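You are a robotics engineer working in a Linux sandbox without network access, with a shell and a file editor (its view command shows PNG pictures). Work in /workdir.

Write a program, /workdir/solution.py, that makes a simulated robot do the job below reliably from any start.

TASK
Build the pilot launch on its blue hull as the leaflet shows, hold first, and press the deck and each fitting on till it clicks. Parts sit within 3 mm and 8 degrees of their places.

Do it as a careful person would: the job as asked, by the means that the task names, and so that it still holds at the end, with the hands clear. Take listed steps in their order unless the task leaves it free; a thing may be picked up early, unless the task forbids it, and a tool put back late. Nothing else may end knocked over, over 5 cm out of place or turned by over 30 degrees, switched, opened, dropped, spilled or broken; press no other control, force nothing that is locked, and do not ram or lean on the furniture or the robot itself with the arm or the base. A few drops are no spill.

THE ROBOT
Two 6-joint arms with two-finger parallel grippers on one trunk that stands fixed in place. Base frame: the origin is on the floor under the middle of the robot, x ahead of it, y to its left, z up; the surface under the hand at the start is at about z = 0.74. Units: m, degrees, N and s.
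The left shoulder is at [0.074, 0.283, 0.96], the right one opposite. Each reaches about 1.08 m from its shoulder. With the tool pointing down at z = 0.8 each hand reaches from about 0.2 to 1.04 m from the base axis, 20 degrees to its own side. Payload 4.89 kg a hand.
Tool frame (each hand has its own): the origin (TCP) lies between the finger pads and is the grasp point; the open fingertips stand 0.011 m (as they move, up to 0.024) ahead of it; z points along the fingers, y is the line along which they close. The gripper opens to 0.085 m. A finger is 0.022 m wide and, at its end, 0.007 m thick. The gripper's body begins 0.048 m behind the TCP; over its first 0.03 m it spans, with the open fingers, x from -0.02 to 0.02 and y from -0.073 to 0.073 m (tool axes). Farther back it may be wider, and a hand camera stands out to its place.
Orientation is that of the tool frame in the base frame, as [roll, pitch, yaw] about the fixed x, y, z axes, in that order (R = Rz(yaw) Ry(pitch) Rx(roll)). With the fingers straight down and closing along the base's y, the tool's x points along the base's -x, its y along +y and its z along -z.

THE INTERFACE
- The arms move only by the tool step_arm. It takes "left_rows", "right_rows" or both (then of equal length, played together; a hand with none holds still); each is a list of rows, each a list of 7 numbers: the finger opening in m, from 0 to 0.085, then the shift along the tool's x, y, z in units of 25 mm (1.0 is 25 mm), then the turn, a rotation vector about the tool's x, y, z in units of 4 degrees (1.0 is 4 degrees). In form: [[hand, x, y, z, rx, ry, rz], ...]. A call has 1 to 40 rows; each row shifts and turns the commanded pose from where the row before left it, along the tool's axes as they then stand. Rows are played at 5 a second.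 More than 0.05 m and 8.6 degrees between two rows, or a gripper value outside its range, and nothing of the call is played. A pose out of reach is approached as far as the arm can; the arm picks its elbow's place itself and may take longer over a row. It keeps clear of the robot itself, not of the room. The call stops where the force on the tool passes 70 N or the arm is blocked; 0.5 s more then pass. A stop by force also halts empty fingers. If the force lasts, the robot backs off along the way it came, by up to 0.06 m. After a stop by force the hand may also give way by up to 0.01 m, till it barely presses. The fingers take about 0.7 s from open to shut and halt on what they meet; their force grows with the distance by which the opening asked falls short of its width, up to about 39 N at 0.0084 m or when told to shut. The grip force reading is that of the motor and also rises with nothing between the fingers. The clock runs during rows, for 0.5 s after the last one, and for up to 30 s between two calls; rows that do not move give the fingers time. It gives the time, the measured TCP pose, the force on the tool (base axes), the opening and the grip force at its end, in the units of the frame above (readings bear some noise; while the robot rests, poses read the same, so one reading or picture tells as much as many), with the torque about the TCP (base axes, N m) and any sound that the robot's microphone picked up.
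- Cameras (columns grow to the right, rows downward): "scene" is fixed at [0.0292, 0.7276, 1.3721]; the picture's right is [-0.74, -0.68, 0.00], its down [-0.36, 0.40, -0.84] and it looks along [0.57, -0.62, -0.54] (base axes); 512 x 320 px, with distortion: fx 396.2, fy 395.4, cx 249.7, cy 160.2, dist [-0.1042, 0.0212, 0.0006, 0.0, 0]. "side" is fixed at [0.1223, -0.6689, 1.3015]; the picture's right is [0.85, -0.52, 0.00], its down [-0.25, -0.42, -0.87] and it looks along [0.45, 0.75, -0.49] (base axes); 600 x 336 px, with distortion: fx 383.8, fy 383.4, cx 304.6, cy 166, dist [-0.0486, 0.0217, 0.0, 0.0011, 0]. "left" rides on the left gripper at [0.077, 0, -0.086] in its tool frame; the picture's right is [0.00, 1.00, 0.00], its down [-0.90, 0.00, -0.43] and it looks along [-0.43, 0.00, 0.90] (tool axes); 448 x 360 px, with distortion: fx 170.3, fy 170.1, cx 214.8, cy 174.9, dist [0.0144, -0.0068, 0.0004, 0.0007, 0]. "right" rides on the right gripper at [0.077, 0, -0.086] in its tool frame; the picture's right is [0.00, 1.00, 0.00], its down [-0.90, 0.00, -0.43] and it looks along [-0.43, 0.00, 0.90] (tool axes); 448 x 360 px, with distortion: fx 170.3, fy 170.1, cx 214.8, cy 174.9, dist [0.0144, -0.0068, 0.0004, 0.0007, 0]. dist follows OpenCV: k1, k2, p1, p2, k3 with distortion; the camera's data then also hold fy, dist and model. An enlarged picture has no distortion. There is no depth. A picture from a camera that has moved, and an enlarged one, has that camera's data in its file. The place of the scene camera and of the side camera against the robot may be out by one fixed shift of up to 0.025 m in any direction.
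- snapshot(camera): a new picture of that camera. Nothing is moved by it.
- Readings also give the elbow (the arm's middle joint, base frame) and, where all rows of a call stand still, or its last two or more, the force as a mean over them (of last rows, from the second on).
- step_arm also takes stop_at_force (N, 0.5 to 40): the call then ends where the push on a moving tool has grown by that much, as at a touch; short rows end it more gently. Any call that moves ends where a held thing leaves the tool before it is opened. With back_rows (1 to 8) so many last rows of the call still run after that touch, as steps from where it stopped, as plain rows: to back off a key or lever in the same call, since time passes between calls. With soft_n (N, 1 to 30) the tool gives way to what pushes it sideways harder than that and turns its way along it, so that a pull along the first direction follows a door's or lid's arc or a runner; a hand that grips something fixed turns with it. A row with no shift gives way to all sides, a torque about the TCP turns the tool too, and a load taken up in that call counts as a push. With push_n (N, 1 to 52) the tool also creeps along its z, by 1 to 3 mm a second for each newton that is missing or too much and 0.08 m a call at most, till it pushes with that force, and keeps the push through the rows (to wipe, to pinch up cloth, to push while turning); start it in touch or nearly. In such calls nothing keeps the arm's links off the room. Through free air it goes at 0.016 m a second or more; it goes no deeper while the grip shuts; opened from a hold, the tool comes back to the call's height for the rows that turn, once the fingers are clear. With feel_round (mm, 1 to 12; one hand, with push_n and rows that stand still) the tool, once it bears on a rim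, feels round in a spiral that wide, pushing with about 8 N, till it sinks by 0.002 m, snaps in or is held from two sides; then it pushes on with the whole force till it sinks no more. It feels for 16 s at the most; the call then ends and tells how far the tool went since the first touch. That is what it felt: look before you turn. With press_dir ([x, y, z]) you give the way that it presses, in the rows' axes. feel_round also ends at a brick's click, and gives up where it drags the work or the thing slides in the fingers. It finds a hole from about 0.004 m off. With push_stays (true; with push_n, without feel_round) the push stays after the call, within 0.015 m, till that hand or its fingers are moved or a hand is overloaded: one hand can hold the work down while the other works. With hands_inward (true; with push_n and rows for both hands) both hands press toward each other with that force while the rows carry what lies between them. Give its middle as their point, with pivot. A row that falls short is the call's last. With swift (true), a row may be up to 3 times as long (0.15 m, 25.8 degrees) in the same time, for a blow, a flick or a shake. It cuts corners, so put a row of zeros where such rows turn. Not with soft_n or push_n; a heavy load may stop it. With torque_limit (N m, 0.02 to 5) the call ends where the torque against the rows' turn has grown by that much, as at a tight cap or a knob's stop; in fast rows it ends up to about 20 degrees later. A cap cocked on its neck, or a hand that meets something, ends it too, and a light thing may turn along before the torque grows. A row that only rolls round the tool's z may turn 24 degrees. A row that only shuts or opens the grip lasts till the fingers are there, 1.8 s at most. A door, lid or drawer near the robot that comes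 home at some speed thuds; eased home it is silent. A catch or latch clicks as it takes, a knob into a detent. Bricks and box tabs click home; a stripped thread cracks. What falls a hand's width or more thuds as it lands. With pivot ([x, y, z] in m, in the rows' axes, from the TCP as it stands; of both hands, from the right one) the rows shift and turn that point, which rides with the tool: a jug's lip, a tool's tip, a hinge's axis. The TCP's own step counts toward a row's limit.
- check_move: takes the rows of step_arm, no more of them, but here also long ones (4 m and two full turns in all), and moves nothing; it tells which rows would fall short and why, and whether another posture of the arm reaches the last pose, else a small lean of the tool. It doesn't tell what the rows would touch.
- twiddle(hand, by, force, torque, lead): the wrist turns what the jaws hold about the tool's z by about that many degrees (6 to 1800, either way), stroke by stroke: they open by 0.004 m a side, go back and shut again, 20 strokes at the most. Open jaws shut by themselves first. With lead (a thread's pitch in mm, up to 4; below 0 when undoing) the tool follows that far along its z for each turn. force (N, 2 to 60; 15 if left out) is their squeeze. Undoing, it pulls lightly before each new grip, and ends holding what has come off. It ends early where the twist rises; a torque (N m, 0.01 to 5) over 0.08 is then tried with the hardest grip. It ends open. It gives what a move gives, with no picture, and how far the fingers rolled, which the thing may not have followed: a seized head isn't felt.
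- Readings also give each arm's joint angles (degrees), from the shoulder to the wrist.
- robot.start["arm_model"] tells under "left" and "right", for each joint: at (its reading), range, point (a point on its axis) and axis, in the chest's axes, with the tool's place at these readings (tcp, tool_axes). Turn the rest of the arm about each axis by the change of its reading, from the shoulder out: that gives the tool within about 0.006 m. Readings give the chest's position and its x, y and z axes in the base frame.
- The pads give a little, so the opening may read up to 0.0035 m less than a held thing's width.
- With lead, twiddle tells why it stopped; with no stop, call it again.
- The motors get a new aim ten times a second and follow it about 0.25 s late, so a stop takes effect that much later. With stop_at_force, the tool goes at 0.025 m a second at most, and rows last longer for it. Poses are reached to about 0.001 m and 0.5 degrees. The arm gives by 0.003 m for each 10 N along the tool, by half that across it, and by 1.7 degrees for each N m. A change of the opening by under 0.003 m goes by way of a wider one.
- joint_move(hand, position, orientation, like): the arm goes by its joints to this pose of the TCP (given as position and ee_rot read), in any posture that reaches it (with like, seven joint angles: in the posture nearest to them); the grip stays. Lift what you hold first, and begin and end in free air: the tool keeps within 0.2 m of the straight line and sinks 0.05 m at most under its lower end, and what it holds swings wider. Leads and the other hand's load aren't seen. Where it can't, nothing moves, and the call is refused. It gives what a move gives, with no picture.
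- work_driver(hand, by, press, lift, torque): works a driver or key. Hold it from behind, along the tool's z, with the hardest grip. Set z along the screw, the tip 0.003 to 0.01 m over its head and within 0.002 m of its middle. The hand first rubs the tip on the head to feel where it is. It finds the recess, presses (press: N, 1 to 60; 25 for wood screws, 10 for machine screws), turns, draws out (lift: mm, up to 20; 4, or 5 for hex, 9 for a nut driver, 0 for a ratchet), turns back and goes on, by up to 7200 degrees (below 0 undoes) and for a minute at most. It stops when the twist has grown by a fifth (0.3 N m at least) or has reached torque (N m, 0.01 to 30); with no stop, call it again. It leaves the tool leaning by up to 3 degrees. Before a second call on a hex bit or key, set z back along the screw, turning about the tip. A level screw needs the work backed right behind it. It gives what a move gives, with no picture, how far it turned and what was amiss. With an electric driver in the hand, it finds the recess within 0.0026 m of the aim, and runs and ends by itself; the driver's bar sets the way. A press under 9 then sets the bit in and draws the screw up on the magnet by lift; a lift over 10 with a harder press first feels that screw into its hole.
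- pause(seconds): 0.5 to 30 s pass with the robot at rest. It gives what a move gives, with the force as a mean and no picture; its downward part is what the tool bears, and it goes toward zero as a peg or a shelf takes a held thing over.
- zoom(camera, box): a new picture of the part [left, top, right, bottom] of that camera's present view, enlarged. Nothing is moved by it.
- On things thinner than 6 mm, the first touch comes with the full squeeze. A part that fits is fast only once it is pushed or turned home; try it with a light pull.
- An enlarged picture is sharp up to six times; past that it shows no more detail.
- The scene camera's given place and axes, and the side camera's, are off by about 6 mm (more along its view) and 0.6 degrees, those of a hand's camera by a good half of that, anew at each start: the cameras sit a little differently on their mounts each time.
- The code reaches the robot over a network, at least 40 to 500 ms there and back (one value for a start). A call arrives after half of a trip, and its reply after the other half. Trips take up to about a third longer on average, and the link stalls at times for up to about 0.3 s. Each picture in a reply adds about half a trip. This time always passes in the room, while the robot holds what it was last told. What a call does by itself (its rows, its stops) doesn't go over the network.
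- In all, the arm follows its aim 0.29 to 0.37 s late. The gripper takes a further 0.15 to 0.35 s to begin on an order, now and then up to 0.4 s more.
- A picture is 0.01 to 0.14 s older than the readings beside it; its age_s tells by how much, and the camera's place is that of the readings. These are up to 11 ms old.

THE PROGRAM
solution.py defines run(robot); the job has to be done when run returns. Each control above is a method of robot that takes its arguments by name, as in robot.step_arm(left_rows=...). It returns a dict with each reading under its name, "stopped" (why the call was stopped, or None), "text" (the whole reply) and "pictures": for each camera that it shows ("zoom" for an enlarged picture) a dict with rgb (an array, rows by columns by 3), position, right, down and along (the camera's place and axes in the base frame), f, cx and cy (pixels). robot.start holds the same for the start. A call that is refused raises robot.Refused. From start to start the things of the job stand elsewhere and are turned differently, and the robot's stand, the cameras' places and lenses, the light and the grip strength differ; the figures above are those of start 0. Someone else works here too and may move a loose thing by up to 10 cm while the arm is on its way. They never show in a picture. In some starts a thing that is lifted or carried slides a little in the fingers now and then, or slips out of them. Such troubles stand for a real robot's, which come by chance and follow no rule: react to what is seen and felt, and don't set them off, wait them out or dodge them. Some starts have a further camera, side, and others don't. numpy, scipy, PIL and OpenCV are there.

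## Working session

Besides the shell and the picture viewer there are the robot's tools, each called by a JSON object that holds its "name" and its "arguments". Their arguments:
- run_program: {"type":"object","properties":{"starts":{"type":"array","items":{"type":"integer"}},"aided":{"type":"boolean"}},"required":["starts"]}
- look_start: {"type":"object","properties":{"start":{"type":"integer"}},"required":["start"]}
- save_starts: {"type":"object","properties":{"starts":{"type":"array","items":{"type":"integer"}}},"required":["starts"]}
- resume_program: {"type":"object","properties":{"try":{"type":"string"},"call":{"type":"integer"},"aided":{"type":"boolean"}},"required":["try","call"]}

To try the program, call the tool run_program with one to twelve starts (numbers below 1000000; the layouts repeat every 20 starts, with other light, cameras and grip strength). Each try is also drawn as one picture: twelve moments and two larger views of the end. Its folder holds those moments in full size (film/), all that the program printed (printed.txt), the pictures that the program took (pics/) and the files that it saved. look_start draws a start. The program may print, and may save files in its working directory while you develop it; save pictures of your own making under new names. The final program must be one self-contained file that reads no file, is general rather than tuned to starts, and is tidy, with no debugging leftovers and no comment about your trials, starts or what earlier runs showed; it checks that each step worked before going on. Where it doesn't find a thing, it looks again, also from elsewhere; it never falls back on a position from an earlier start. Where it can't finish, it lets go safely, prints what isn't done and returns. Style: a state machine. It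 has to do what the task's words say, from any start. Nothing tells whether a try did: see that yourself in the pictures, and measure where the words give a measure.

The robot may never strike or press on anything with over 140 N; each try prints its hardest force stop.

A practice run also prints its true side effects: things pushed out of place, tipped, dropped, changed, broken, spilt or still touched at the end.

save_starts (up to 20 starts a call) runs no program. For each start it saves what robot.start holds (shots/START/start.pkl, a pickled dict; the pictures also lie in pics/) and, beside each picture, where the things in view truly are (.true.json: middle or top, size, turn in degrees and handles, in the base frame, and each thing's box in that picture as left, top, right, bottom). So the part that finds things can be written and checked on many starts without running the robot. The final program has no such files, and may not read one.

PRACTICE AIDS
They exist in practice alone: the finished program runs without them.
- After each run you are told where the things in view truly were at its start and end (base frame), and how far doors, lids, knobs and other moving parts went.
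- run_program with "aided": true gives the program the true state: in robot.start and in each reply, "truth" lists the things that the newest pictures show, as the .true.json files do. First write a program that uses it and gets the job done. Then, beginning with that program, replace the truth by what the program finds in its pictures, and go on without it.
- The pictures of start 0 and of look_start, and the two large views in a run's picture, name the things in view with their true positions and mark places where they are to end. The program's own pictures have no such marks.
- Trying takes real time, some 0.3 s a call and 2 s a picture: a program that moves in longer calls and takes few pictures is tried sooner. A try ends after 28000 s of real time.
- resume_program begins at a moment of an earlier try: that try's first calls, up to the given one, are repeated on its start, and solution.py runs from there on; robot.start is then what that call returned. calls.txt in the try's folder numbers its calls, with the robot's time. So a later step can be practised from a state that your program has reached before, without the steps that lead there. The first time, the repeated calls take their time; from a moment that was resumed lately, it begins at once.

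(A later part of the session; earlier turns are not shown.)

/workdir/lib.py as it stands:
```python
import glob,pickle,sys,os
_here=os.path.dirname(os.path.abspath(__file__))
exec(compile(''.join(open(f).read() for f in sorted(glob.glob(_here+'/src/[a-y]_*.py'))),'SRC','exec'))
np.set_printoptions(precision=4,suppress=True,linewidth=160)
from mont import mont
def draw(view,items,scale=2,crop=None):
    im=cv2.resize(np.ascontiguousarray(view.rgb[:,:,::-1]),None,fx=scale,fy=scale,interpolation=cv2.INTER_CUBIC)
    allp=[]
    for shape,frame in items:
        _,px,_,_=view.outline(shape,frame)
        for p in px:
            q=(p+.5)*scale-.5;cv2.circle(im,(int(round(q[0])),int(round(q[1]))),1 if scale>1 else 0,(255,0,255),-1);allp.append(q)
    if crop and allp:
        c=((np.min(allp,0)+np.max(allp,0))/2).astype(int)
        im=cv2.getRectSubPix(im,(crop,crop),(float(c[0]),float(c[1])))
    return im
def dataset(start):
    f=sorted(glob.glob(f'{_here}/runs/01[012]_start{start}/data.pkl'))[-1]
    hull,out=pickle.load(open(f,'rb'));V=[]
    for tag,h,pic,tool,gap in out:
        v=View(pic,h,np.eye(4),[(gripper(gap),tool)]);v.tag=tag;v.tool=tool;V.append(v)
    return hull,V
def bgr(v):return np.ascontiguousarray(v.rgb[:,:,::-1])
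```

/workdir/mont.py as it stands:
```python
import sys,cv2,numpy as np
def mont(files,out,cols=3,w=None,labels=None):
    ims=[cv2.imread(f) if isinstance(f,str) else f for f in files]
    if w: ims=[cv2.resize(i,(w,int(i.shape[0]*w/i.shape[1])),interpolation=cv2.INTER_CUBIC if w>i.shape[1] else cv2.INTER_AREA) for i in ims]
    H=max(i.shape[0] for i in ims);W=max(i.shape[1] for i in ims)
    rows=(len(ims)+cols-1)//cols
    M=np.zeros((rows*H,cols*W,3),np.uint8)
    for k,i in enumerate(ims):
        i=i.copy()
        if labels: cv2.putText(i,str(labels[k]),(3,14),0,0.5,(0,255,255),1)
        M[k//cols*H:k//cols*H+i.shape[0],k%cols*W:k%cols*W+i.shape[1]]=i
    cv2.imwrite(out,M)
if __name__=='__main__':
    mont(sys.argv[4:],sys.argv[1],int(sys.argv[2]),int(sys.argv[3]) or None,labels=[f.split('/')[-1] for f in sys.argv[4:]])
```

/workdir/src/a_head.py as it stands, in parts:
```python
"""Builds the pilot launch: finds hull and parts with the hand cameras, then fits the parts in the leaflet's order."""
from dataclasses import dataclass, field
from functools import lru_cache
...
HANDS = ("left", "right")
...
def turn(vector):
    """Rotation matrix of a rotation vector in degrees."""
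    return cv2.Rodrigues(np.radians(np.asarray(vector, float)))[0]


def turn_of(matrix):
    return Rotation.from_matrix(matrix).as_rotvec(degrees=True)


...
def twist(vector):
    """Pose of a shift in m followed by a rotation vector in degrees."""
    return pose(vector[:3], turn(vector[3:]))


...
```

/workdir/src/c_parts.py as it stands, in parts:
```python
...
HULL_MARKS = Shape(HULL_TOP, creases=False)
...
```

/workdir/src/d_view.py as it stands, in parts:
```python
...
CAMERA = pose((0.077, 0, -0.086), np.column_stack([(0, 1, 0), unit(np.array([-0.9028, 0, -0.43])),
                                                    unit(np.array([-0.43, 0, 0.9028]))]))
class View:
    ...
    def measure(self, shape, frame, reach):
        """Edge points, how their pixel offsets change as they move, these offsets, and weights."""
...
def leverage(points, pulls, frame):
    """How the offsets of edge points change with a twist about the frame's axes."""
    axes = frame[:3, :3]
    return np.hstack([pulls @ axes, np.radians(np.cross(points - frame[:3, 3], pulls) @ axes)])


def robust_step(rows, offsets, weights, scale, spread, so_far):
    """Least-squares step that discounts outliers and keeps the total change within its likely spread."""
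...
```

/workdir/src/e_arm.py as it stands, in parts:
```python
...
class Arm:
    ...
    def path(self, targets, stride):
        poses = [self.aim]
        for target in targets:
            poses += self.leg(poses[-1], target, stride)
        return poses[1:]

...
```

View /workdir/pics/a.png

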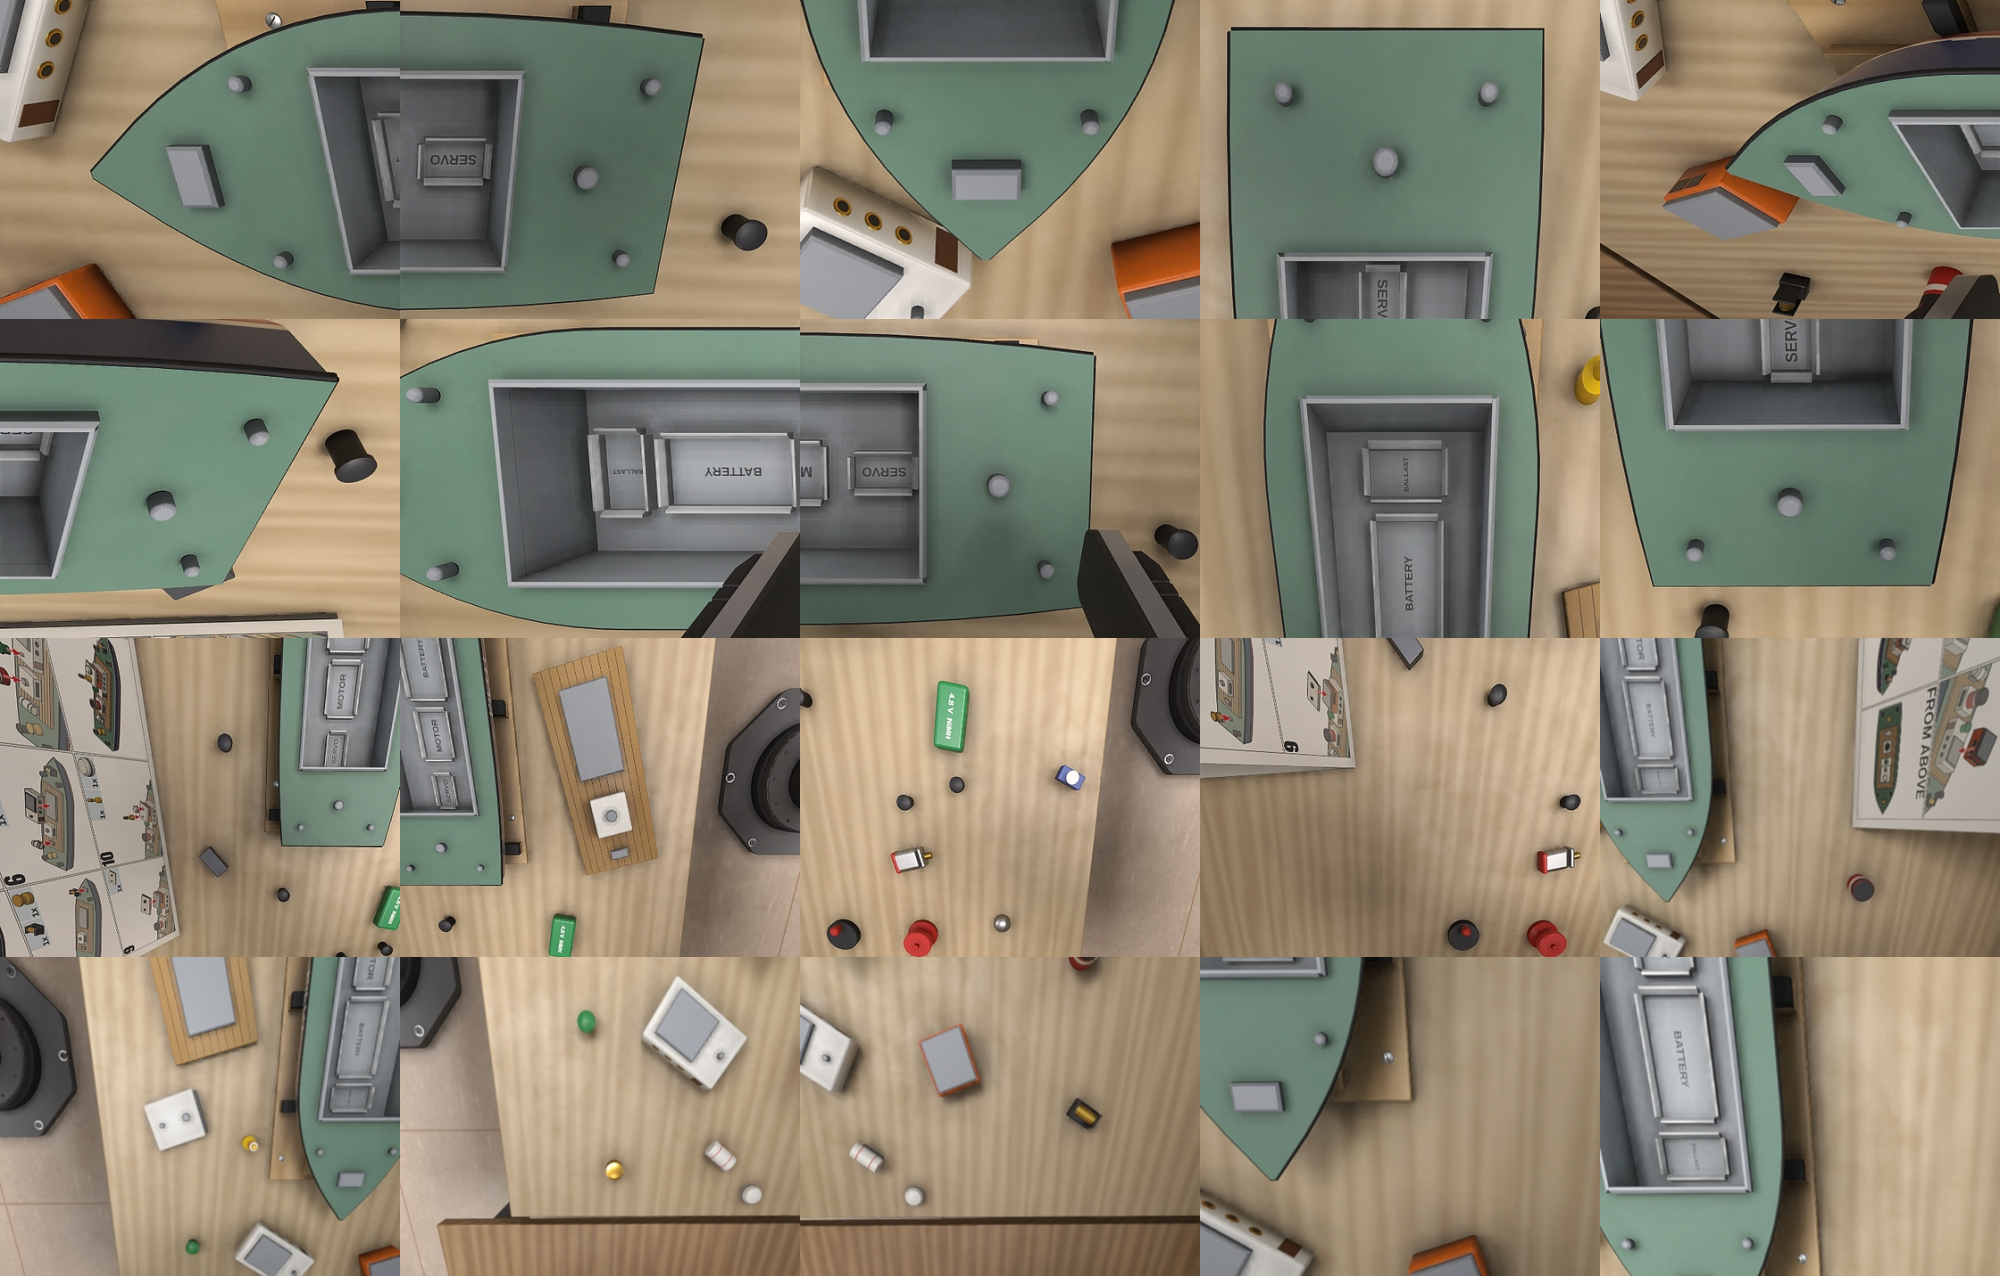

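{"name": "run_program", "arguments": {"starts": [2,5,6,7,10,15,17,19]}}

```text
start 2: the program ran to its end; ended at 75 s after 81 calls; force stops 0; side effects: none; picture: runs/011_start2/film.png
truly, at the start (base frame, m): steering servo middle [0.683, 0.359, 0.753], turned 65.0 degrees; launch motor middle [0.456, 0.299, 0.75], turned -123.0 degrees; launch battery middle [0.878, 0.349, 0.75], turned 21.0 degrees; trim weight middle [0.771, 0.263, 0.748], turned 44.0 degrees; main deck middle [0.514, 0.09, 0.758], turned -87.0 degrees; deck bollard middle [0.607, 0.282, 0.75], turned 2.0 degrees; deck bollard middle [0.571, 0.286, 0.75], turned -69.0 degrees; deck bollard middle [0.808, 0.081, 0.75], turned 60.0 degrees; deck bollard middle [0.724, 0.296, 0.75], turned -164.0 degrees; towing post middle [0.771, -0.146, 0.753], turned 159.0 degrees; anchor winch middle [0.533, -0.192, 0.753], turned 135.0 degrees; launch cabin middle [0.482, -0.078, 0.756], turned 28.0 degrees; life raft middle [0.819, -0.327, 0.753], turned -84.0 degrees; mushroom vent middle [0.734, -0.315, 0.75], turned 72.0 degrees; smoke stack middle [0.566, -0.269, 0.757], turned 0.0 degrees; wheelhouse middle [0.448, -0.356, 0.756], turned 124.0 degrees
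truly, at the end (base frame, m): steering servo middle [0.683, 0.359, 0.753], turned 65.0 degrees; launch motor middle [0.456, 0.299, 0.75], turned -123.0 degrees; launch battery middle [0.878, 0.349, 0.75], turned 21.0 degrees; trim weight middle [0.771, 0.263, 0.748], turned 44.0 degrees; main deck middle [0.514, 0.09, 0.758], turned -87.0 degrees; deck bollard middle [0.607, 0.282, 0.75], turned 2.0 degrees; deck bollard middle [0.571, 0.286, 0.75], turned -69.0 degrees; deck bollard middle [0.808, 0.081, 0.75], turned 60.0 degrees; deck bollard middle [0.724, 0.296, 0.75], turned -164.0 degrees; towing post middle [0.771, -0.146, 0.753], turned 159.0 degrees; anchor winch middle [0.533, -0.192, 0.753], turned 135.0 degrees; launch cabin middle [0.482, -0.078, 0.756], turned 28.0 degrees; life raft middle [0.819, -0.327, 0.753], turned -84.0 degrees; mushroom vent middle [0.734, -0.315, 0.75], turned 72.0 degrees; smoke stack middle [0.566, -0.269, 0.757], turned 0.0 degrees; wheelhouse middle [0.448, -0.356, 0.756], turned 124.0 degrees
hull [ 0.656 -0.004  0.74 ]
right False [ 0.46 -0.62  1.08] slack 0.187 [ 4.1 -0.4  4.7] [0.2 0.1 0.2] None

start 5: the program ran to its end; ended at 88 s after 81 calls; force stops 0; side effects: none; picture: runs/011_start5/film.png
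truly, at the start (base frame, m): steering servo middle [0.814, 0.307, 0.753], turned 79.0 degrees; launch motor middle [0.572, 0.324, 0.75], turned 118.0 degrees; launch battery middle [0.799, 0.359, 0.75], turned -4.0 degrees; trim weight middle [0.899, 0.207, 0.748], turned -79.0 degrees; main deck middle [0.612, 0.175, 0.758], turned -97.0 degrees; deck bollard middle [0.523, 0.408, 0.75], turned 121.0 degrees; deck bollard middle [0.727, 0.399, 0.75], turned 99.0 degrees; deck bollard middle [0.74, 0.504, 0.75], turned -47.0 degrees; deck bollard middle [0.884, 0.284, 0.75], turned -29.0 degrees; towing post middle [0.575, -0.103, 0.753], turned 36.0 degrees; anchor winch middle [0.806, -0.159, 0.753], turned 8.0 degrees; launch cabin middle [0.623, 0.021, 0.756], turned -7.0 degrees; life raft middle [0.794, -0.21, 0.753], turned 58.0 degrees; mushroom vent middle [0.657, -0.249, 0.75], turned -25.0 degrees; smoke stack middle [0.793, -0.26, 0.757], turned -59.0 degrees; wheelhouse middle [0.601, -0.18, 0.756], turned -163.0 degrees
truly, at the end (base frame, m): steering servo middle [0.814, 0.307, 0.753], turned 79.0 degrees; launch motor middle [0.572, 0.324, 0.75], turned 118.0 degrees; launch battery middle [0.799, 0.359, 0.75], turned -4.0 degrees; trim weight middle [0.899, 0.207, 0.748], turned -79.0 degrees; main deck middle [0.612, 0.175, 0.758], turned -97.0 degrees; deck bollard middle [0.523, 0.408, 0.75], turned 121.0 degrees; deck bollard middle [0.727, 0.399, 0.75], turned 99.0 degrees; deck bollard middle [0.74, 0.504, 0.75], turned -47.0 degrees; deck bollard middle [0.884, 0.284, 0.75], turned -29.0 degrees; towing post middle [0.575, -0.103, 0.753], turned 36.0 degrees; anchor winch middle [0.806, -0.159, 0.753], turned 8.0 degrees; launch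 cabin middle [0.623, 0.021, 0.756], turned -7.0 degrees; life raft middle [0.794, -0.21, 0.753], turned 58.0 degrees; mushroom vent middle [0.657, -0.249, 0.75], turned -25.0 degrees; smoke stack middle [0.793, -0.26, 0.757], turned -59.0 degrees; wheelhouse middle [0.601, -0.18, 0.756], turned -163.0 degrees
hull [0.756 0.096 0.74 ]

start 6: the program ran to its end; ended at 80 s after 81 calls; force stops 0; side effects: none; picture: runs/011_start6/film.png
truly, at the start (base frame, m): steering servo middle [0.684, 0.456, 0.753], turned 40.0 degrees; launch motor middle [0.544, 0.373, 0.75], turned -12.0 degrees; launch battery middle [0.921, 0.521, 0.75], turned -94.0 degrees; trim weight middle [0.633, 0.424, 0.748], turned 93.0 degrees; main deck middle [0.587, 0.22, 0.758], turned -82.0 degrees; deck bollard middle [0.789, 0.407, 0.75], turned -68.0 degrees; deck bollard middle [0.666, 0.072, 0.75], turned -42.0 degrees; deck bollard middle [0.709, 0.345, 0.75], turned 71.0 degrees; deck bollard middle [0.673, 0.154, 0.75], turned -88.0 degrees; towing post middle [0.882, -0.162, 0.753], turned -114.0 degrees; anchor winch middle [0.907, -0.074, 0.753], turned 130.0 degrees; launch cabin middle [0.723, -0.207, 0.756], turned -9.0 degrees; life raft middle [0.543, -0.199, 0.753], turned -105.0 degrees; mushroom vent middle [0.592, 0.008, 0.75], turned -29.0 degrees; smoke stack middle [0.588, 0.062, 0.757], turned 22.0 degrees; wheelhouse middle [0.567, -0.063, 0.756], turned -160.0 degrees
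truly, at the end (base frame, m): steering servo middle [0.684, 0.456, 0.753], turned 40.0 degrees; launch motor middle [0.544, 0.373, 0.75], turned -12.0 degrees; launch battery middle [0.921, 0.521, 0.75], turned -94.0 degrees; trim weight middle [0.633, 0.424, 0.748], turned 93.0 degrees; main deck middle [0.587, 0.22, 0.758], turned -82.0 degrees; deck bollard middle [0.789, 0.407, 0.75], turned -68.0 degrees; deck bollard middle [0.666, 0.072, 0.75], turned -42.0 degrees; deck bollard middle [0.709, 0.345, 0.75], turned 71.0 degrees; deck bollard middle [0.673, 0.154, 0.75], turned -88.0 degrees; towing post middle [0.882, -0.162, 0.753], turned -114.0 degrees; anchor winch middle [0.907, -0.074, 0.753], turned 130.0 degrees; launch cabin middle [0.723, -0.207, 0.756], turned -9.0 degrees; life raft middle [0.543, -0.199, 0.753], turned -105.0 degrees; mushroom vent middle [0.592, 0.008, 0.75], turned -29.0 degrees; smoke stack middle [0.588, 0.062, 0.757], turned 22.0 degrees; wheelhouse middle [0.567, -0.063, 0.756], turned -160.0 degrees
hull [0.76  0.144 0.74 ]

start 7: the program ran to its end; ended at 72 s after 81 calls; force stops 0; side effects: none; picture: runs/011_start7/film.png
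truly, at the start (base frame, m): steering servo middle [0.632, 0.502, 0.753], turned -43.0 degrees; launch motor middle [0.542, 0.583, 0.75], turned -96.0 degrees; launch battery middle [0.578, 0.437, 0.75], turned 176.0 degrees; trim weight middle [0.917, 0.166, 0.748], turned -9.0 degrees; main deck middle [0.63, 0.202, 0.758], turned 89.0 degrees; deck bollard middle [0.658, 0.331, 0.75], turned -48.0 degrees; deck bollard middle [0.773, 0.473, 0.75], turned 134.0 degrees; deck bollard middle [0.667, 0.447, 0.75], turned -143.0 degrees; deck bollard middle [0.657, 0.409, 0.75], turned -129.0 degrees; towing post middle [0.828, -0.142, 0.753], turned 25.0 degrees; anchor winch middle [0.866, 0.158, 0.753], turned 24.0 degrees; launch cabin middle [0.591, 0.02, 0.756], turned -93.0 degrees; life raft middle [0.917, -0.194, 0.753], turned -35.0 degrees; mushroom vent middle [0.595, -0.092, 0.75], turned 175.0 degrees; smoke stack middle [0.596, -0.193, 0.757], turned -88.0 degrees; wheelhouse middle [0.897, -0.01, 0.756], turned 97.0 degrees
truly, at the end (base frame, m): steering servo middle [0.632, 0.502, 0.753], turned -43.0 degrees; launch motor middle [0.542, 0.583, 0.75], turned -96.0 degrees; launch battery middle [0.578, 0.437, 0.75], turned 176.0 degrees; trim weight middle [0.917, 0.166, 0.748], turned -9.0 degrees; main deck middle [0.63, 0.202, 0.758], turned 89.0 degrees; deck bollard middle [0.658, 0.331, 0.75], turned -48.0 degrees; deck bollard middle [0.773, 0.473, 0.75], turned 134.0 degrees; deck bollard middle [0.667, 0.447, 0.75], turned -143.0 degrees; deck bollard middle [0.657, 0.409, 0.75], turned -129.0 degrees; towing post middle [0.828, -0.142, 0.753], turned 25.0 degrees; anchor winch middle [0.866, 0.158, 0.753], turned 24.0 degrees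; launch cabin middle [0.591, 0.02, 0.756], turned -93.0 degrees; life raft middle [0.917, -0.194, 0.753], turned -35.0 degrees; mushroom vent middle [0.595, -0.092, 0.75], turned 175.0 degrees; smoke stack middle [0.596, -0.193, 0.757], turned -88.0 degrees; wheelhouse middle [0.897, -0.01, 0.756], turned 97.0 degrees
hull [0.76  0.092 0.74 ]

start 10: the program ran to its end; ended at 100 s after 81 calls; force stops 0; side effects: none; picture: runs/011_start10/film.png
truly, at the start (base frame, m): steering servo middle [0.854, 0.204, 0.753], turned -34.0 degrees; launch motor middle [0.526, 0.312, 0.75], turned -16.0 degrees; launch battery middle [0.646, 0.308, 0.75], turned -18.0 degrees; trim weight middle [0.76, 0.198, 0.748], turned -136.0 degrees; main deck middle [0.554, 0.11, 0.758], turned 86.0 degrees; deck bollard middle [0.838, 0.257, 0.75], turned 58.0 degrees; deck bollard middle [0.825, -0.064, 0.75], turned -55.0 degrees; deck bollard middle [0.719, 0.427, 0.75], turned 159.0 degrees; deck bollard middle [0.523, 0.248, 0.75], turned -2.0 degrees; towing post middle [0.718, -0.276, 0.753], turned -68.0 degrees; anchor winch middle [0.664, -0.366, 0.753], turned -42.0 degrees; launch cabin middle [0.842, -0.244, 0.756], turned -41.0 degrees; life raft middle [0.761, -0.268, 0.753], turned -179.0 degrees; mushroom vent middle [0.513, -0.272, 0.75], turned -74.0 degrees; smoke stack middle [0.87, -0.042, 0.757], turned 170.0 degrees; wheelhouse middle [0.562, -0.08, 0.756], turned 120.0 degrees
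truly, at the end (base frame, m): steering servo middle [0.854, 0.204, 0.753], turned -34.0 degrees; launch motor middle [0.526, 0.312, 0.75], turned -16.0 degrees; launch battery middle [0.646, 0.308, 0.75], turned -18.0 degrees; trim weight middle [0.76, 0.198, 0.748], turned -136.0 degrees; main deck middle [0.554, 0.11, 0.758], turned 86.0 degrees; deck bollard middle [0.838, 0.257, 0.75], turned 58.0 degrees; deck bollard middle [0.825, -0.064, 0.75], turned -55.0 degrees; deck bollard middle [0.719, 0.427, 0.75], turned 159.0 degrees; deck bollard middle [0.523, 0.248, 0.75], turned -2.0 degrees; towing post middle [0.718, -0.276, 0.753], turned -68.0 degrees; anchor winch middle [0.664, -0.366, 0.753], turned -42.0 degrees; launch cabin middle [0.842, -0.244, 0.756], turned -41.0 degrees; life raft middle [0.761, -0.268, 0.753], turned -179.0 degrees; mushroom vent middle [0.513, -0.272, 0.75], turned -74.0 degrees; smoke stack middle [0.87, -0.042, 0.757], turned 170.0 degrees; wheelhouse middle [0.562, -0.08, 0.756], turned 120.0 degrees
hull [ 0.712 -0.004  0.74 ]

start 15: the program ran to its end; ended at 74 s after 81 calls; force stops 0; side effects: none; picture: runs/011_start15/film.png
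truly, at the start (base frame, m): steering servo middle [0.569, 0.431, 0.753], turned 59.0 degrees; launch motor middle [0.45, 0.25, 0.75], turned -14.0 degrees; launch battery middle [0.41, 0.412, 0.75], turned 34.0 degrees; trim weight middle [0.5, 0.376, 0.748], turned -53.0 degrees; main deck middle [0.474, 0.085, 0.758], turned -98.0 degrees; deck bollard middle [0.558, 0.327, 0.75], turned 128.0 degrees; deck bollard middle [0.591, 0.377, 0.75], turned -26.0 degrees; deck bollard middle [0.363, 0.321, 0.75], turned -167.0 degrees; deck bollard middle [0.548, 0.371, 0.75], turned 27.0 degrees; towing post middle [0.713, -0.253, 0.753], turned 82.0 degrees; anchor winch middle [0.785, -0.335, 0.753], turned 144.0 degrees; launch cabin middle [0.508, -0.237, 0.756], turned 0.0 degrees; life raft middle [0.478, -0.083, 0.753], turned -53.0 degrees; mushroom vent middle [0.792, -0.157, 0.75], turned 173.0 degrees; smoke stack middle [0.75, -0.163, 0.757], turned 68.0 degrees; wheelhouse middle [0.655, -0.319, 0.756], turned -54.0 degrees
truly, at the end (base frame, m): steering servo middle [0.569, 0.431, 0.753], turned 59.0 degrees; launch motor middle [0.45, 0.25, 0.75], turned -14.0 degrees; launch battery middle [0.41, 0.412, 0.75], turned 34.0 degrees; trim weight middle [0.5, 0.376, 0.748], turned -53.0 degrees; main deck middle [0.474, 0.085, 0.758], turned -98.0 degrees; deck bollard middle [0.558, 0.327, 0.75], turned 128.0 degrees; deck bollard middle [0.591, 0.377, 0.75], turned -26.0 degrees; deck bollard middle [0.363, 0.321, 0.75], turned -167.0 degrees; deck bollard middle [0.548, 0.371, 0.75], turned 27.0 degrees; towing post middle [0.713, -0.253, 0.753], turned 82.0 degrees; anchor winch middle [0.785, -0.335, 0.753], turned 144.0 degrees; launch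 cabin middle [0.508, -0.237, 0.756], turned 0.0 degrees; life raft middle [0.478, -0.083, 0.753], turned -53.0 degrees; mushroom vent middle [0.792, -0.157, 0.75], turned 173.0 degrees; smoke stack middle [0.75, -0.163, 0.757], turned 68.0 degrees; wheelhouse middle [0.655, -0.319, 0.756], turned -54.0 degrees
hull [0.612 0.048 0.74 ]

start 17: the program ran to its end; ended at 83 s after 81 calls; force stops 0; side effects: none; picture: runs/011_start17/film.png
truly, at the start (base frame, m): steering servo middle [0.705, 0.193, 0.753], turned -27.0 degrees; launch motor middle [0.949, 0.359, 0.75], turned -57.0 degrees; launch battery middle [0.609, 0.337, 0.75], turned -53.0 degrees; trim weight middle [0.794, 0.285, 0.748], turned 116.0 degrees; main deck middle [0.569, 0.029, 0.758], turned -88.0 degrees; deck bollard middle [0.549, 0.27, 0.75], turned 84.0 degrees; deck bollard middle [0.615, 0.253, 0.75], turned 61.0 degrees; deck bollard middle [0.746, 0.264, 0.75], turned -55.0 degrees; deck bollard middle [0.669, 0.036, 0.75], turned 133.0 degrees; towing post middle [0.723, -0.462, 0.753], turned 145.0 degrees; anchor winch middle [0.598, -0.342, 0.753], turned 54.0 degrees; launch cabin middle [0.572, -0.141, 0.756], turned 16.0 degrees; life raft middle [0.851, -0.263, 0.753], turned -91.0 degrees; mushroom vent middle [0.522, -0.349, 0.75], turned 165.0 degrees; smoke stack middle [0.595, -0.228, 0.757], turned -155.0 degrees; wheelhouse middle [0.643, -0.425, 0.756], turned -103.0 degrees
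truly, at the end (base frame, m): steering servo middle [0.705, 0.193, 0.753], turned -27.0 degrees; launch motor middle [0.949, 0.359, 0.75], turned -57.0 degrees; launch battery middle [0.609, 0.337, 0.75], turned -53.0 degrees; trim weight middle [0.794, 0.285, 0.748], turned 116.0 degrees; main deck middle [0.569, 0.029, 0.758], turned -88.0 degrees; deck bollard middle [0.549, 0.27, 0.75], turned 84.0 degrees; deck bollard middle [0.615, 0.253, 0.75], turned 61.0 degrees; deck bollard middle [0.746, 0.264, 0.75], turned -55.0 degrees; deck bollard middle [0.669, 0.036, 0.75], turned 133.0 degrees; towing post middle [0.723, -0.462, 0.753], turned 145.0 degrees; anchor winch middle [0.598, -0.342, 0.753], turned 54.0 degrees; launch cabin middle [0.572, -0.141, 0.756], turned 16.0 degrees; life raft middle [0.851, -0.263, 0.753], turned -91.0 degrees; mushroom vent middle [0.522, -0.349, 0.75], turned 165.0 degrees; smoke stack middle [0.595, -0.228, 0.757], turned -155.0 degrees; wheelhouse middle [0.643, -0.425, 0.756], turned -103.0 degrees
hull [ 0.764 -0.052  0.74 ]

start 19: the program ran to its end; ended at 90 s after 81 calls; force stops 0; side effects: none; picture: runs/011_start19/film.png
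truly, at the start (base frame, m): steering servo middle [0.664, 0.044, 0.753], turned -39.0 degrees; launch motor middle [0.629, 0.324, 0.75], turned 160.0 degrees; launch battery middle [0.591, 0.239, 0.75], turned -123.0 degrees; trim weight middle [0.796, 0.4, 0.748], turned 135.0 degrees; main deck middle [0.559, 0.076, 0.758], turned 78.0 degrees; deck bollard middle [0.858, 0.147, 0.75], turned -79.0 degrees; deck bollard middle [0.558, 0.345, 0.75], turned -91.0 degrees; deck bollard middle [0.808, 0.247, 0.75], turned -18.0 degrees; deck bollard middle [0.621, 0.387, 0.75], turned 82.0 degrees; towing post middle [0.743, -0.434, 0.753], turned 89.0 degrees; anchor winch middle [0.957, -0.405, 0.753], turned -27.0 degrees; launch cabin middle [0.632, -0.098, 0.756], turned -157.0 degrees; life raft middle [0.599, -0.189, 0.753], turned 27.0 degrees; mushroom vent middle [1.016, -0.352, 0.75], turned -63.0 degrees; smoke stack middle [0.858, -0.13, 0.757], turned 5.0 degrees; wheelhouse middle [0.693, -0.364, 0.756], turned 7.0 degrees
truly, at the end (base frame, m): steering servo middle [0.664, 0.044, 0.753], turned -39.0 degrees; launch motor middle [0.629, 0.324, 0.75], turned 160.0 degrees; launch battery middle [0.591, 0.239, 0.75], turned -123.0 degrees; trim weight middle [0.796, 0.4, 0.748], turned 135.0 degrees; main deck middle [0.559, 0.076, 0.758], turned 78.0 degrees; deck bollard middle [0.858, 0.147, 0.75], turned -79.0 degrees; deck bollard middle [0.558, 0.345, 0.75], turned -91.0 degrees; deck bollard middle [0.808, 0.247, 0.75], turned -18.0 degrees; deck bollard middle [0.621, 0.387, 0.75], turned 82.0 degrees; towing post middle [0.743, -0.434, 0.753], turned 89.0 degrees; anchor winch middle [0.957, -0.405, 0.753], turned -27.0 degrees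; launch cabin middle [0.632, -0.098, 0.756], turned -157.0 degrees; life raft middle [0.599, -0.189, 0.753], turned 27.0 degrees; mushroom vent middle [1.016, -0.352, 0.75], turned -63.0 degrees; smoke stack middle [0.858, -0.13, 0.757], turned 5.0 degrees; wheelhouse middle [0.693, -0.364, 0.756], turned 7.0 degrees
hull [ 0.76  -0.004  0.74 ]
```

```bash
cd /workdir; ls -la --time-style=full-iso runs/011_*/data.pkl; df -h /workdir | tail -1
```

```text
-rw-r--r-- 1 agent agent 28893523 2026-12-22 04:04:33.685948015 +0000 runs/011_start10/data.pkl
-rw-r--r-- 1 agent agent 28893523 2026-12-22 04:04:47.808399808 +0000 runs/011_start15/data.pkl
-rw-r--r-- 1 agent agent 28893523 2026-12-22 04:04:53.096400061 +0000 runs/011_start17/data.pkl
-rw-r--r-- 1 agent agent 28893523 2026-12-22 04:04:21.340398543 +0000 runs/011_start19/data.pkl
-rw-r--r-- 1 agent agent 28893523 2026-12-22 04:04:09.476397975 +0000 runs/011_start2/data.pkl
-rw-r--r-- 1 agent agent 28893523 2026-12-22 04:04:23.240398633 +0000 runs/011_start5/data.pkl
-rw-r--r-- 1 agent agent 28893523 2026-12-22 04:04:50.940399958 +0000 runs/011_start6/data.pkl
-rw-r--r-- 1 agent agent 28893523 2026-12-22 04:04:47.324399785 +0000 runs/011_start7/data.pkl
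/dev/vda        252G  2.1G   80G   3% /
```

```bash
cd /workdir; cat >> src/f_hull.py <<'E'


def green_edges(view):
    """The view with only the borders of the hull's green left to see."""
    red, green, blue = np.moveaxis(cv2.GaussianBlur(view.rgb.astype(np.float32), (0, 0), 0.9), -1, 0)
    excess = green - 0.75 * red - 0.25 * blue
    view = copy.copy(view)
    view.smooth = np.repeat(0.25 * np.clip(excess / max(np.percentile(excess, 90), 5), 0, 1.2)[..., None], 3, -1)
    return view


def calibrate(views, hull):
    """Fits the camera's seat on its mount and the hull's pose together; gives both and the share of edges met."""
    views = [green_edges(view) for view in views]
    spread = np.array([0.004] * 3 + [0.5] * 3 + [0.01, 0.01, 0.002, 0.15, 0.15, 3])
    total = np.zeros(12)
    for reach in (7, 6, 4, 3, 2, 1.4, 1, 0.7, 0.7):
        mount, frame = twist(total[:6]), hull @ twist(total[6:])
        rows, offsets, weights = [], [], []
        for view in views:
            view.frame = view.given @ mount
            points, pulls, offset, clear, lengths = view.measure(HULL_MARKS, frame, 2.5 * reach)
            rows.append(np.hstack([-leverage(points, pulls, view.frame), leverage(points, pulls, frame)]))
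            offsets.append(offset)
            weights.append(clear * lengths / 10)
        rows, offsets, weights = np.vstack(rows), np.concatenate(offsets), np.concatenate(weights)
        total += robust_step(rows, offsets, weights, 2 * reach, spread, total)
    return twist(total[:6]), hull @ twist(total[6:]), np.mean(np.abs(offsets) < 1.2)
E
sed -i 's/^from dataclasses/import copy\nfrom dataclasses/' src/a_head.py
cat > cal.py <<'E'
from lib import *
import time
out={}
for s in(0,2,5,6,7,10,13,15,17,19):
    hull,V=dataset(s)
    for h in HANDS:
        vs=[v for v in V if v.tag=='cal' and v.hand==h];t=time.time()
        m,F,q=calibrate(vs,hull);out[s,h]=m,F
        print(s,h,(m[:3,3]*1000).round(1),turn_of(m[:3,:3]).round(2),F[:3,3].round(4),turn_of(turn([0,0,90])@F[:3,:3]).round(2),round(q,2),round(time.time()-t,1))
        if s==13 and h=='left':
            for v in vs:v.frame=v.given@m
            mont([draw(v,[(HULL_MARKS,F)],2) for v in vs[:6]],'pics/a.png',3,660)
pickle.dump(out,open('cal.pkl','wb'))
E
python3 cal.py
```

```text
0 left [ 0.8 -1.4 -4.3] [0.2  0.21 0.14] [0.6085 0.0959 0.7397] [-0.34 -0.09  0.03] 0.95 0.7
0 right [ 4.1  0.5 -4.8] [ 0.32  0.39 -0.34] [0.6101 0.0951 0.7402] [-0.2  -0.02 -0.18] 0.89 0.6
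2 left [ 2.2 -1.8 -0.8] [ 0.08 -0.03  0.3 ] [ 0.6602 -0.0064  0.7391] [-0.31 -0.   -0.05] 0.95 0.6
2 right [-1.2  3.6  1. ] [-0.31 -0.14 -0.12] [ 0.6597 -0.0048  0.7403] [-0.3  -0.04  0.13] 0.88 0.6
5 left [-0.   4.5  2.4] [-0.17 -0.34  0.07] [0.7585 0.0947 0.7398] [-0.09 -0.09  0.06] 0.91 0.6
5 right [ 1.  -0.   3.5] [-0.02  0.06 -0.15] [0.7603 0.095  0.7404] [-0.21  0.03 -0.08] 0.84 0.6
6 left [ 0.5 -3.1  1.6] [0.29 0.18 0.01] [0.7605 0.1443 0.7396] [-0.25  0.03  0.06] 0.94 0.7
6 right [-2.2  2.3 -0.7] [-0.39 -0.03 -0.05] [0.76   0.1455 0.7396] [-0.21  0.13 -0.18] 0.91 0.7
7 left [-2.2  0.5 -1.4] [-0.28  0.33  0.27] [0.7609 0.095  0.7397] [-0.24 -0.05  0.1 ] 0.89 0.6
7 right [3.8 0.  0.6] [ 0.17 -0.1   0.28] [0.7596 0.095  0.7391] [-0.25  0.04 -0.21] 0.89 0.6
10 left [-0.7 -3.1  0.7] [-0.01  0.13 -0.22] [ 0.7113 -0.0041  0.7392] [-0.38 -0.06  0.22] 0.92 0.6
10 right [-0.3 -0.3  2.3] [-0.11 -0.13 -0.09] [ 0.7093 -0.005   0.7398] [-0.32  0.06  0.06] 0.93 0.6
13 left [ 3.9 -0.3  0.3] [ 0.25  0.21 -0.1 ] [ 0.7582 -0.0552  0.7392] [-0.36 -0.11  0.11] 0.9 0.6
13 right [ 1.7  0.4 -4.5] [ 0.05 -0.25  0.39] [ 0.7596 -0.0546  0.7398] [-0.33 -0.01 -0.07] 0.94 0.6
15 left [-2.6  0.9  5. ] [ 0.32 -0.17 -0.24] [0.6087 0.0462 0.7396] [-0.27 -0.04  0.21] 0.92 0.6
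15 right [-0.8 -0.7  2.8] [ 0.23  0.1  -0.05] [0.6099 0.0455 0.7402] [-0.2   0.12  0.12] 0.91 0.6
17 left [ 0.1 -4.7  0.5] [-0.08  0.44 -0.12] [ 0.7612 -0.0534  0.7388] [-0.23 -0.06  0.28] 0.92 0.6
17 right [-2.4 -0.2  5. ] [ 0.59 -0.26  0.25] [ 0.7594 -0.0547  0.7403] [-0.26  0.08 -0.02] 0.93 0.7
19 left [1.8 1.8 3.3] [ 0.03 -0.06 -0.08] [ 0.7584 -0.0057  0.7397] [-0.29 -0.09  0.09] 0.94 0.7
19 right [ 0.6 -0.9  8.4] [-0.1  -0.14  0.02] [ 0.7598 -0.0051  0.7401] [-0.2  -0.03  0.03] 0.9 0.7
```

View /workdir/pics/a.png

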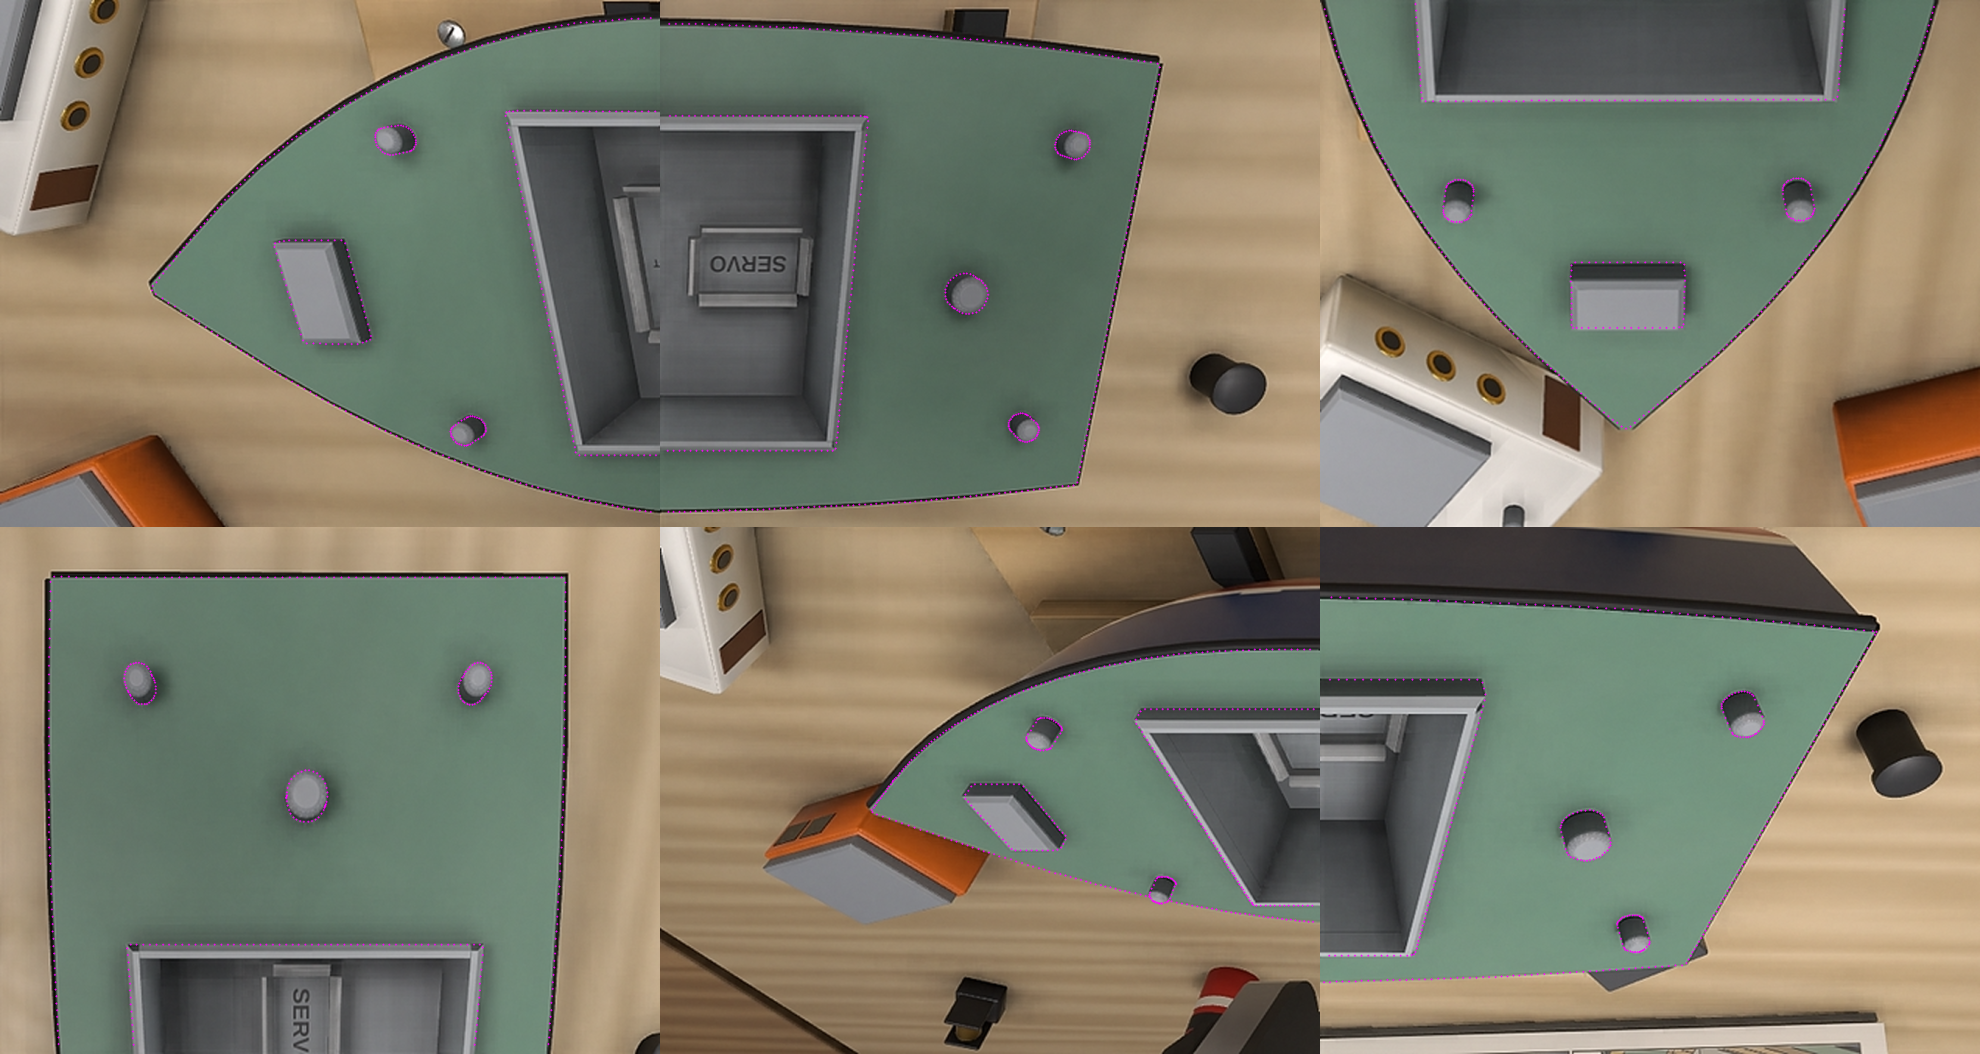

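```bash
cd /workdir; cat > /tmp/c.py <<'E'
import sys;sys.path.insert(0,'/workdir')
from lib import *
for s in(0,2,5,6,7,10,13,15,17,19):
    hull,V=dataset(s)
    for h in HANDS:
        vs=[v for v in V if v.tag in('cal','wide') and v.hand==h]
        m,F,q=calibrate(vs,hull)
        print(s,h,(m[:3,3]*1000).round(1),turn_of(m[:3,:3]).round(2),F[:3,3].round(4),turn_of(turn([0,0,90])@F[:3,:3]).round(2),round(q,2))
        if s in(7,13):
          o=[]
          for v in vs:
            g=green_edges(v);g.frame=g.given@m
            P,pl,off,cl,ln=g.measure(HULL_MARKS,F,2)
            if len(P)<100:continue
            st=robust_step(leverage(P,pl,F),off,cl,1.,np.array([.01,.01,1e-7,1e-7,1e-7,1e-7]),np.zeros(6))
            o.append((st[:2]*1000).round(2))
          print('   ',*o)
print(V[0].given, V[0].tool@CAMERA)
E
python3 /tmp/c.py
```

```text
0 left [ 0.8 -1.3 -4.3] [0.21 0.2  0.16] [0.6085 0.0959 0.7396] [-0.35 -0.09  0.01] 0.84
0 right [ 4.2  0.5 -4.8] [ 0.34  0.36 -0.31] [0.6101 0.095  0.7402] [-0.21 -0.01 -0.21] 0.81
2 left [ 2.2 -1.8 -0.8] [ 0.08 -0.03  0.31] [ 0.6602 -0.0064  0.7391] [-0.31 -0.   -0.06] 0.86
2 right [-1.3  3.5  1. ] [-0.34 -0.11 -0.11] [ 0.6598 -0.0048  0.7403] [-0.27 -0.04  0.13] 0.85
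5 left [0.1 4.5 2.4] [-0.16 -0.38  0.15] [0.7584 0.0947 0.7398] [-0.1  -0.08 -0.03] 0.86
5 right [1.  0.1 3.4] [ 0.01  0.09 -0.21] [0.7603 0.095  0.7404] [-0.23  0.01 -0.02] 0.78
6 left [ 0.5 -3.1  1.6] [0.29 0.16 0.04] [0.7605 0.1443 0.7396] [-0.24  0.03  0.03] 0.88
6 right [-2.2  2.5 -0.7] [-0.36 -0.03 -0.08] [0.7599 0.1455 0.7396] [-0.24  0.12 -0.15] 0.83
7 left [-2.2  0.5 -1.4] [-0.28  0.3   0.34] [0.7609 0.095  0.7397] [-0.23 -0.04  0.03] 0.82
    [ 0.01 -0.35] [ 0.02 -0.38] [0.1  0.07] [-0.09 -0.06] [ 0.12 -0.07] [-0.16  0.09] [0.27 0.01] [-0.04 -0.02] [0.09 0.03] [-0.09 -0.02] [0.07 0.75] [-0.23 -0.04]
7 right [3.8 0.1 0.5] [ 0.19 -0.09  0.25] [0.7596 0.095  0.7391] [-0.25  0.04 -0.18] 0.79
    [0.05 0.03] [-0.07  0.02] [ 0.67 -0.  ] [-0.05 -0.  ] [ 0.02 -0.09] [-0.18  0.05] [ 0.01 -0.03] [-0.71  0.05] [ 0.1  -0.02] [-0.19 -0.08] [0.92 0.86] [ 0.95 -0.49]
10 left [-0.6 -3.1  0.7] [-0.    0.1  -0.16] [ 0.7112 -0.0042  0.7391] [-0.39 -0.05  0.15] 0.84
10 right [-0.3 -0.3  2.3] [-0.11 -0.13 -0.08] [ 0.7093 -0.005   0.7398] [-0.33  0.06  0.05] 0.81
13 left [ 4.  -0.2  0.3] [ 0.27  0.18 -0.03] [ 0.7582 -0.0552  0.7393] [-0.35 -0.1   0.04] 0.85
    [ 0.01 -0.16] [-0.03 -0.18] [ 0.4  -0.02] [-0.1  -0.09] [ 0.2  -0.08] [-0.01  0.16] [ 0.26 -0.  ] [-0.05 -0.02] [ 0.24 -0.04] [-0.11 -0.09] [0.79 0.36] [-0.21 -0.37]
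13 right [ 1.7  0.4 -4.5] [ 0.06 -0.26  0.38] [ 0.7596 -0.0546  0.7398] [-0.34 -0.01 -0.07] 0.84
    [ 0.09 -0.01] [-0.07 -0.06] [0.13 0.02] [-0.12  0.02] [ 0.11 -0.04] [-0.22  0.02] [ 0.05 -0.02] [-0.39 -0.06] [ 0.24 -0.03] [-0.18 -0.06] [0.99 0.41] [ 1.05 -0.66]
15 left [-2.5  0.9  5. ] [ 0.32 -0.21 -0.16] [0.6087 0.0462 0.7396] [-0.26 -0.03  0.12] 0.85
15 right [-0.9 -0.7  2.8] [ 0.23  0.1  -0.04] [0.6099 0.0455 0.7402] [-0.2   0.12  0.11] 0.83
17 left [ 0.2 -4.6  0.5] [-0.06  0.41 -0.06] [ 0.7612 -0.0534  0.7388] [-0.25 -0.04  0.21] 0.85
17 right [-2.4 -0.2  5. ] [ 0.6  -0.26  0.26] [ 0.7594 -0.0548  0.7403] [-0.26  0.08 -0.02] 0.85
19 left [1.9 1.8 3.3] [ 0.04 -0.08 -0.04] [ 0.7584 -0.0057  0.7397] [-0.29 -0.08  0.04] 0.85
19 right [ 0.6 -1.   8.4] [-0.11 -0.15  0.04] [ 0.7598 -0.0051  0.7401] [-0.18 -0.03 -0.  ] 0.82
[[-0.001   0.9022  0.4313  0.6999]
 [ 1.      0.0015 -0.0008  0.0355]
 [-0.0013  0.4313 -0.9022  1.0915]
 [ 0.      0.      0.      1.    ]] [[-0.      0.9021  0.4316  0.7007]
 [ 1.      0.     -0.      0.0359]
 [-0.      0.4316 -0.9021  1.0921]
 [ 0.      0.      0.      1.    ]]
```

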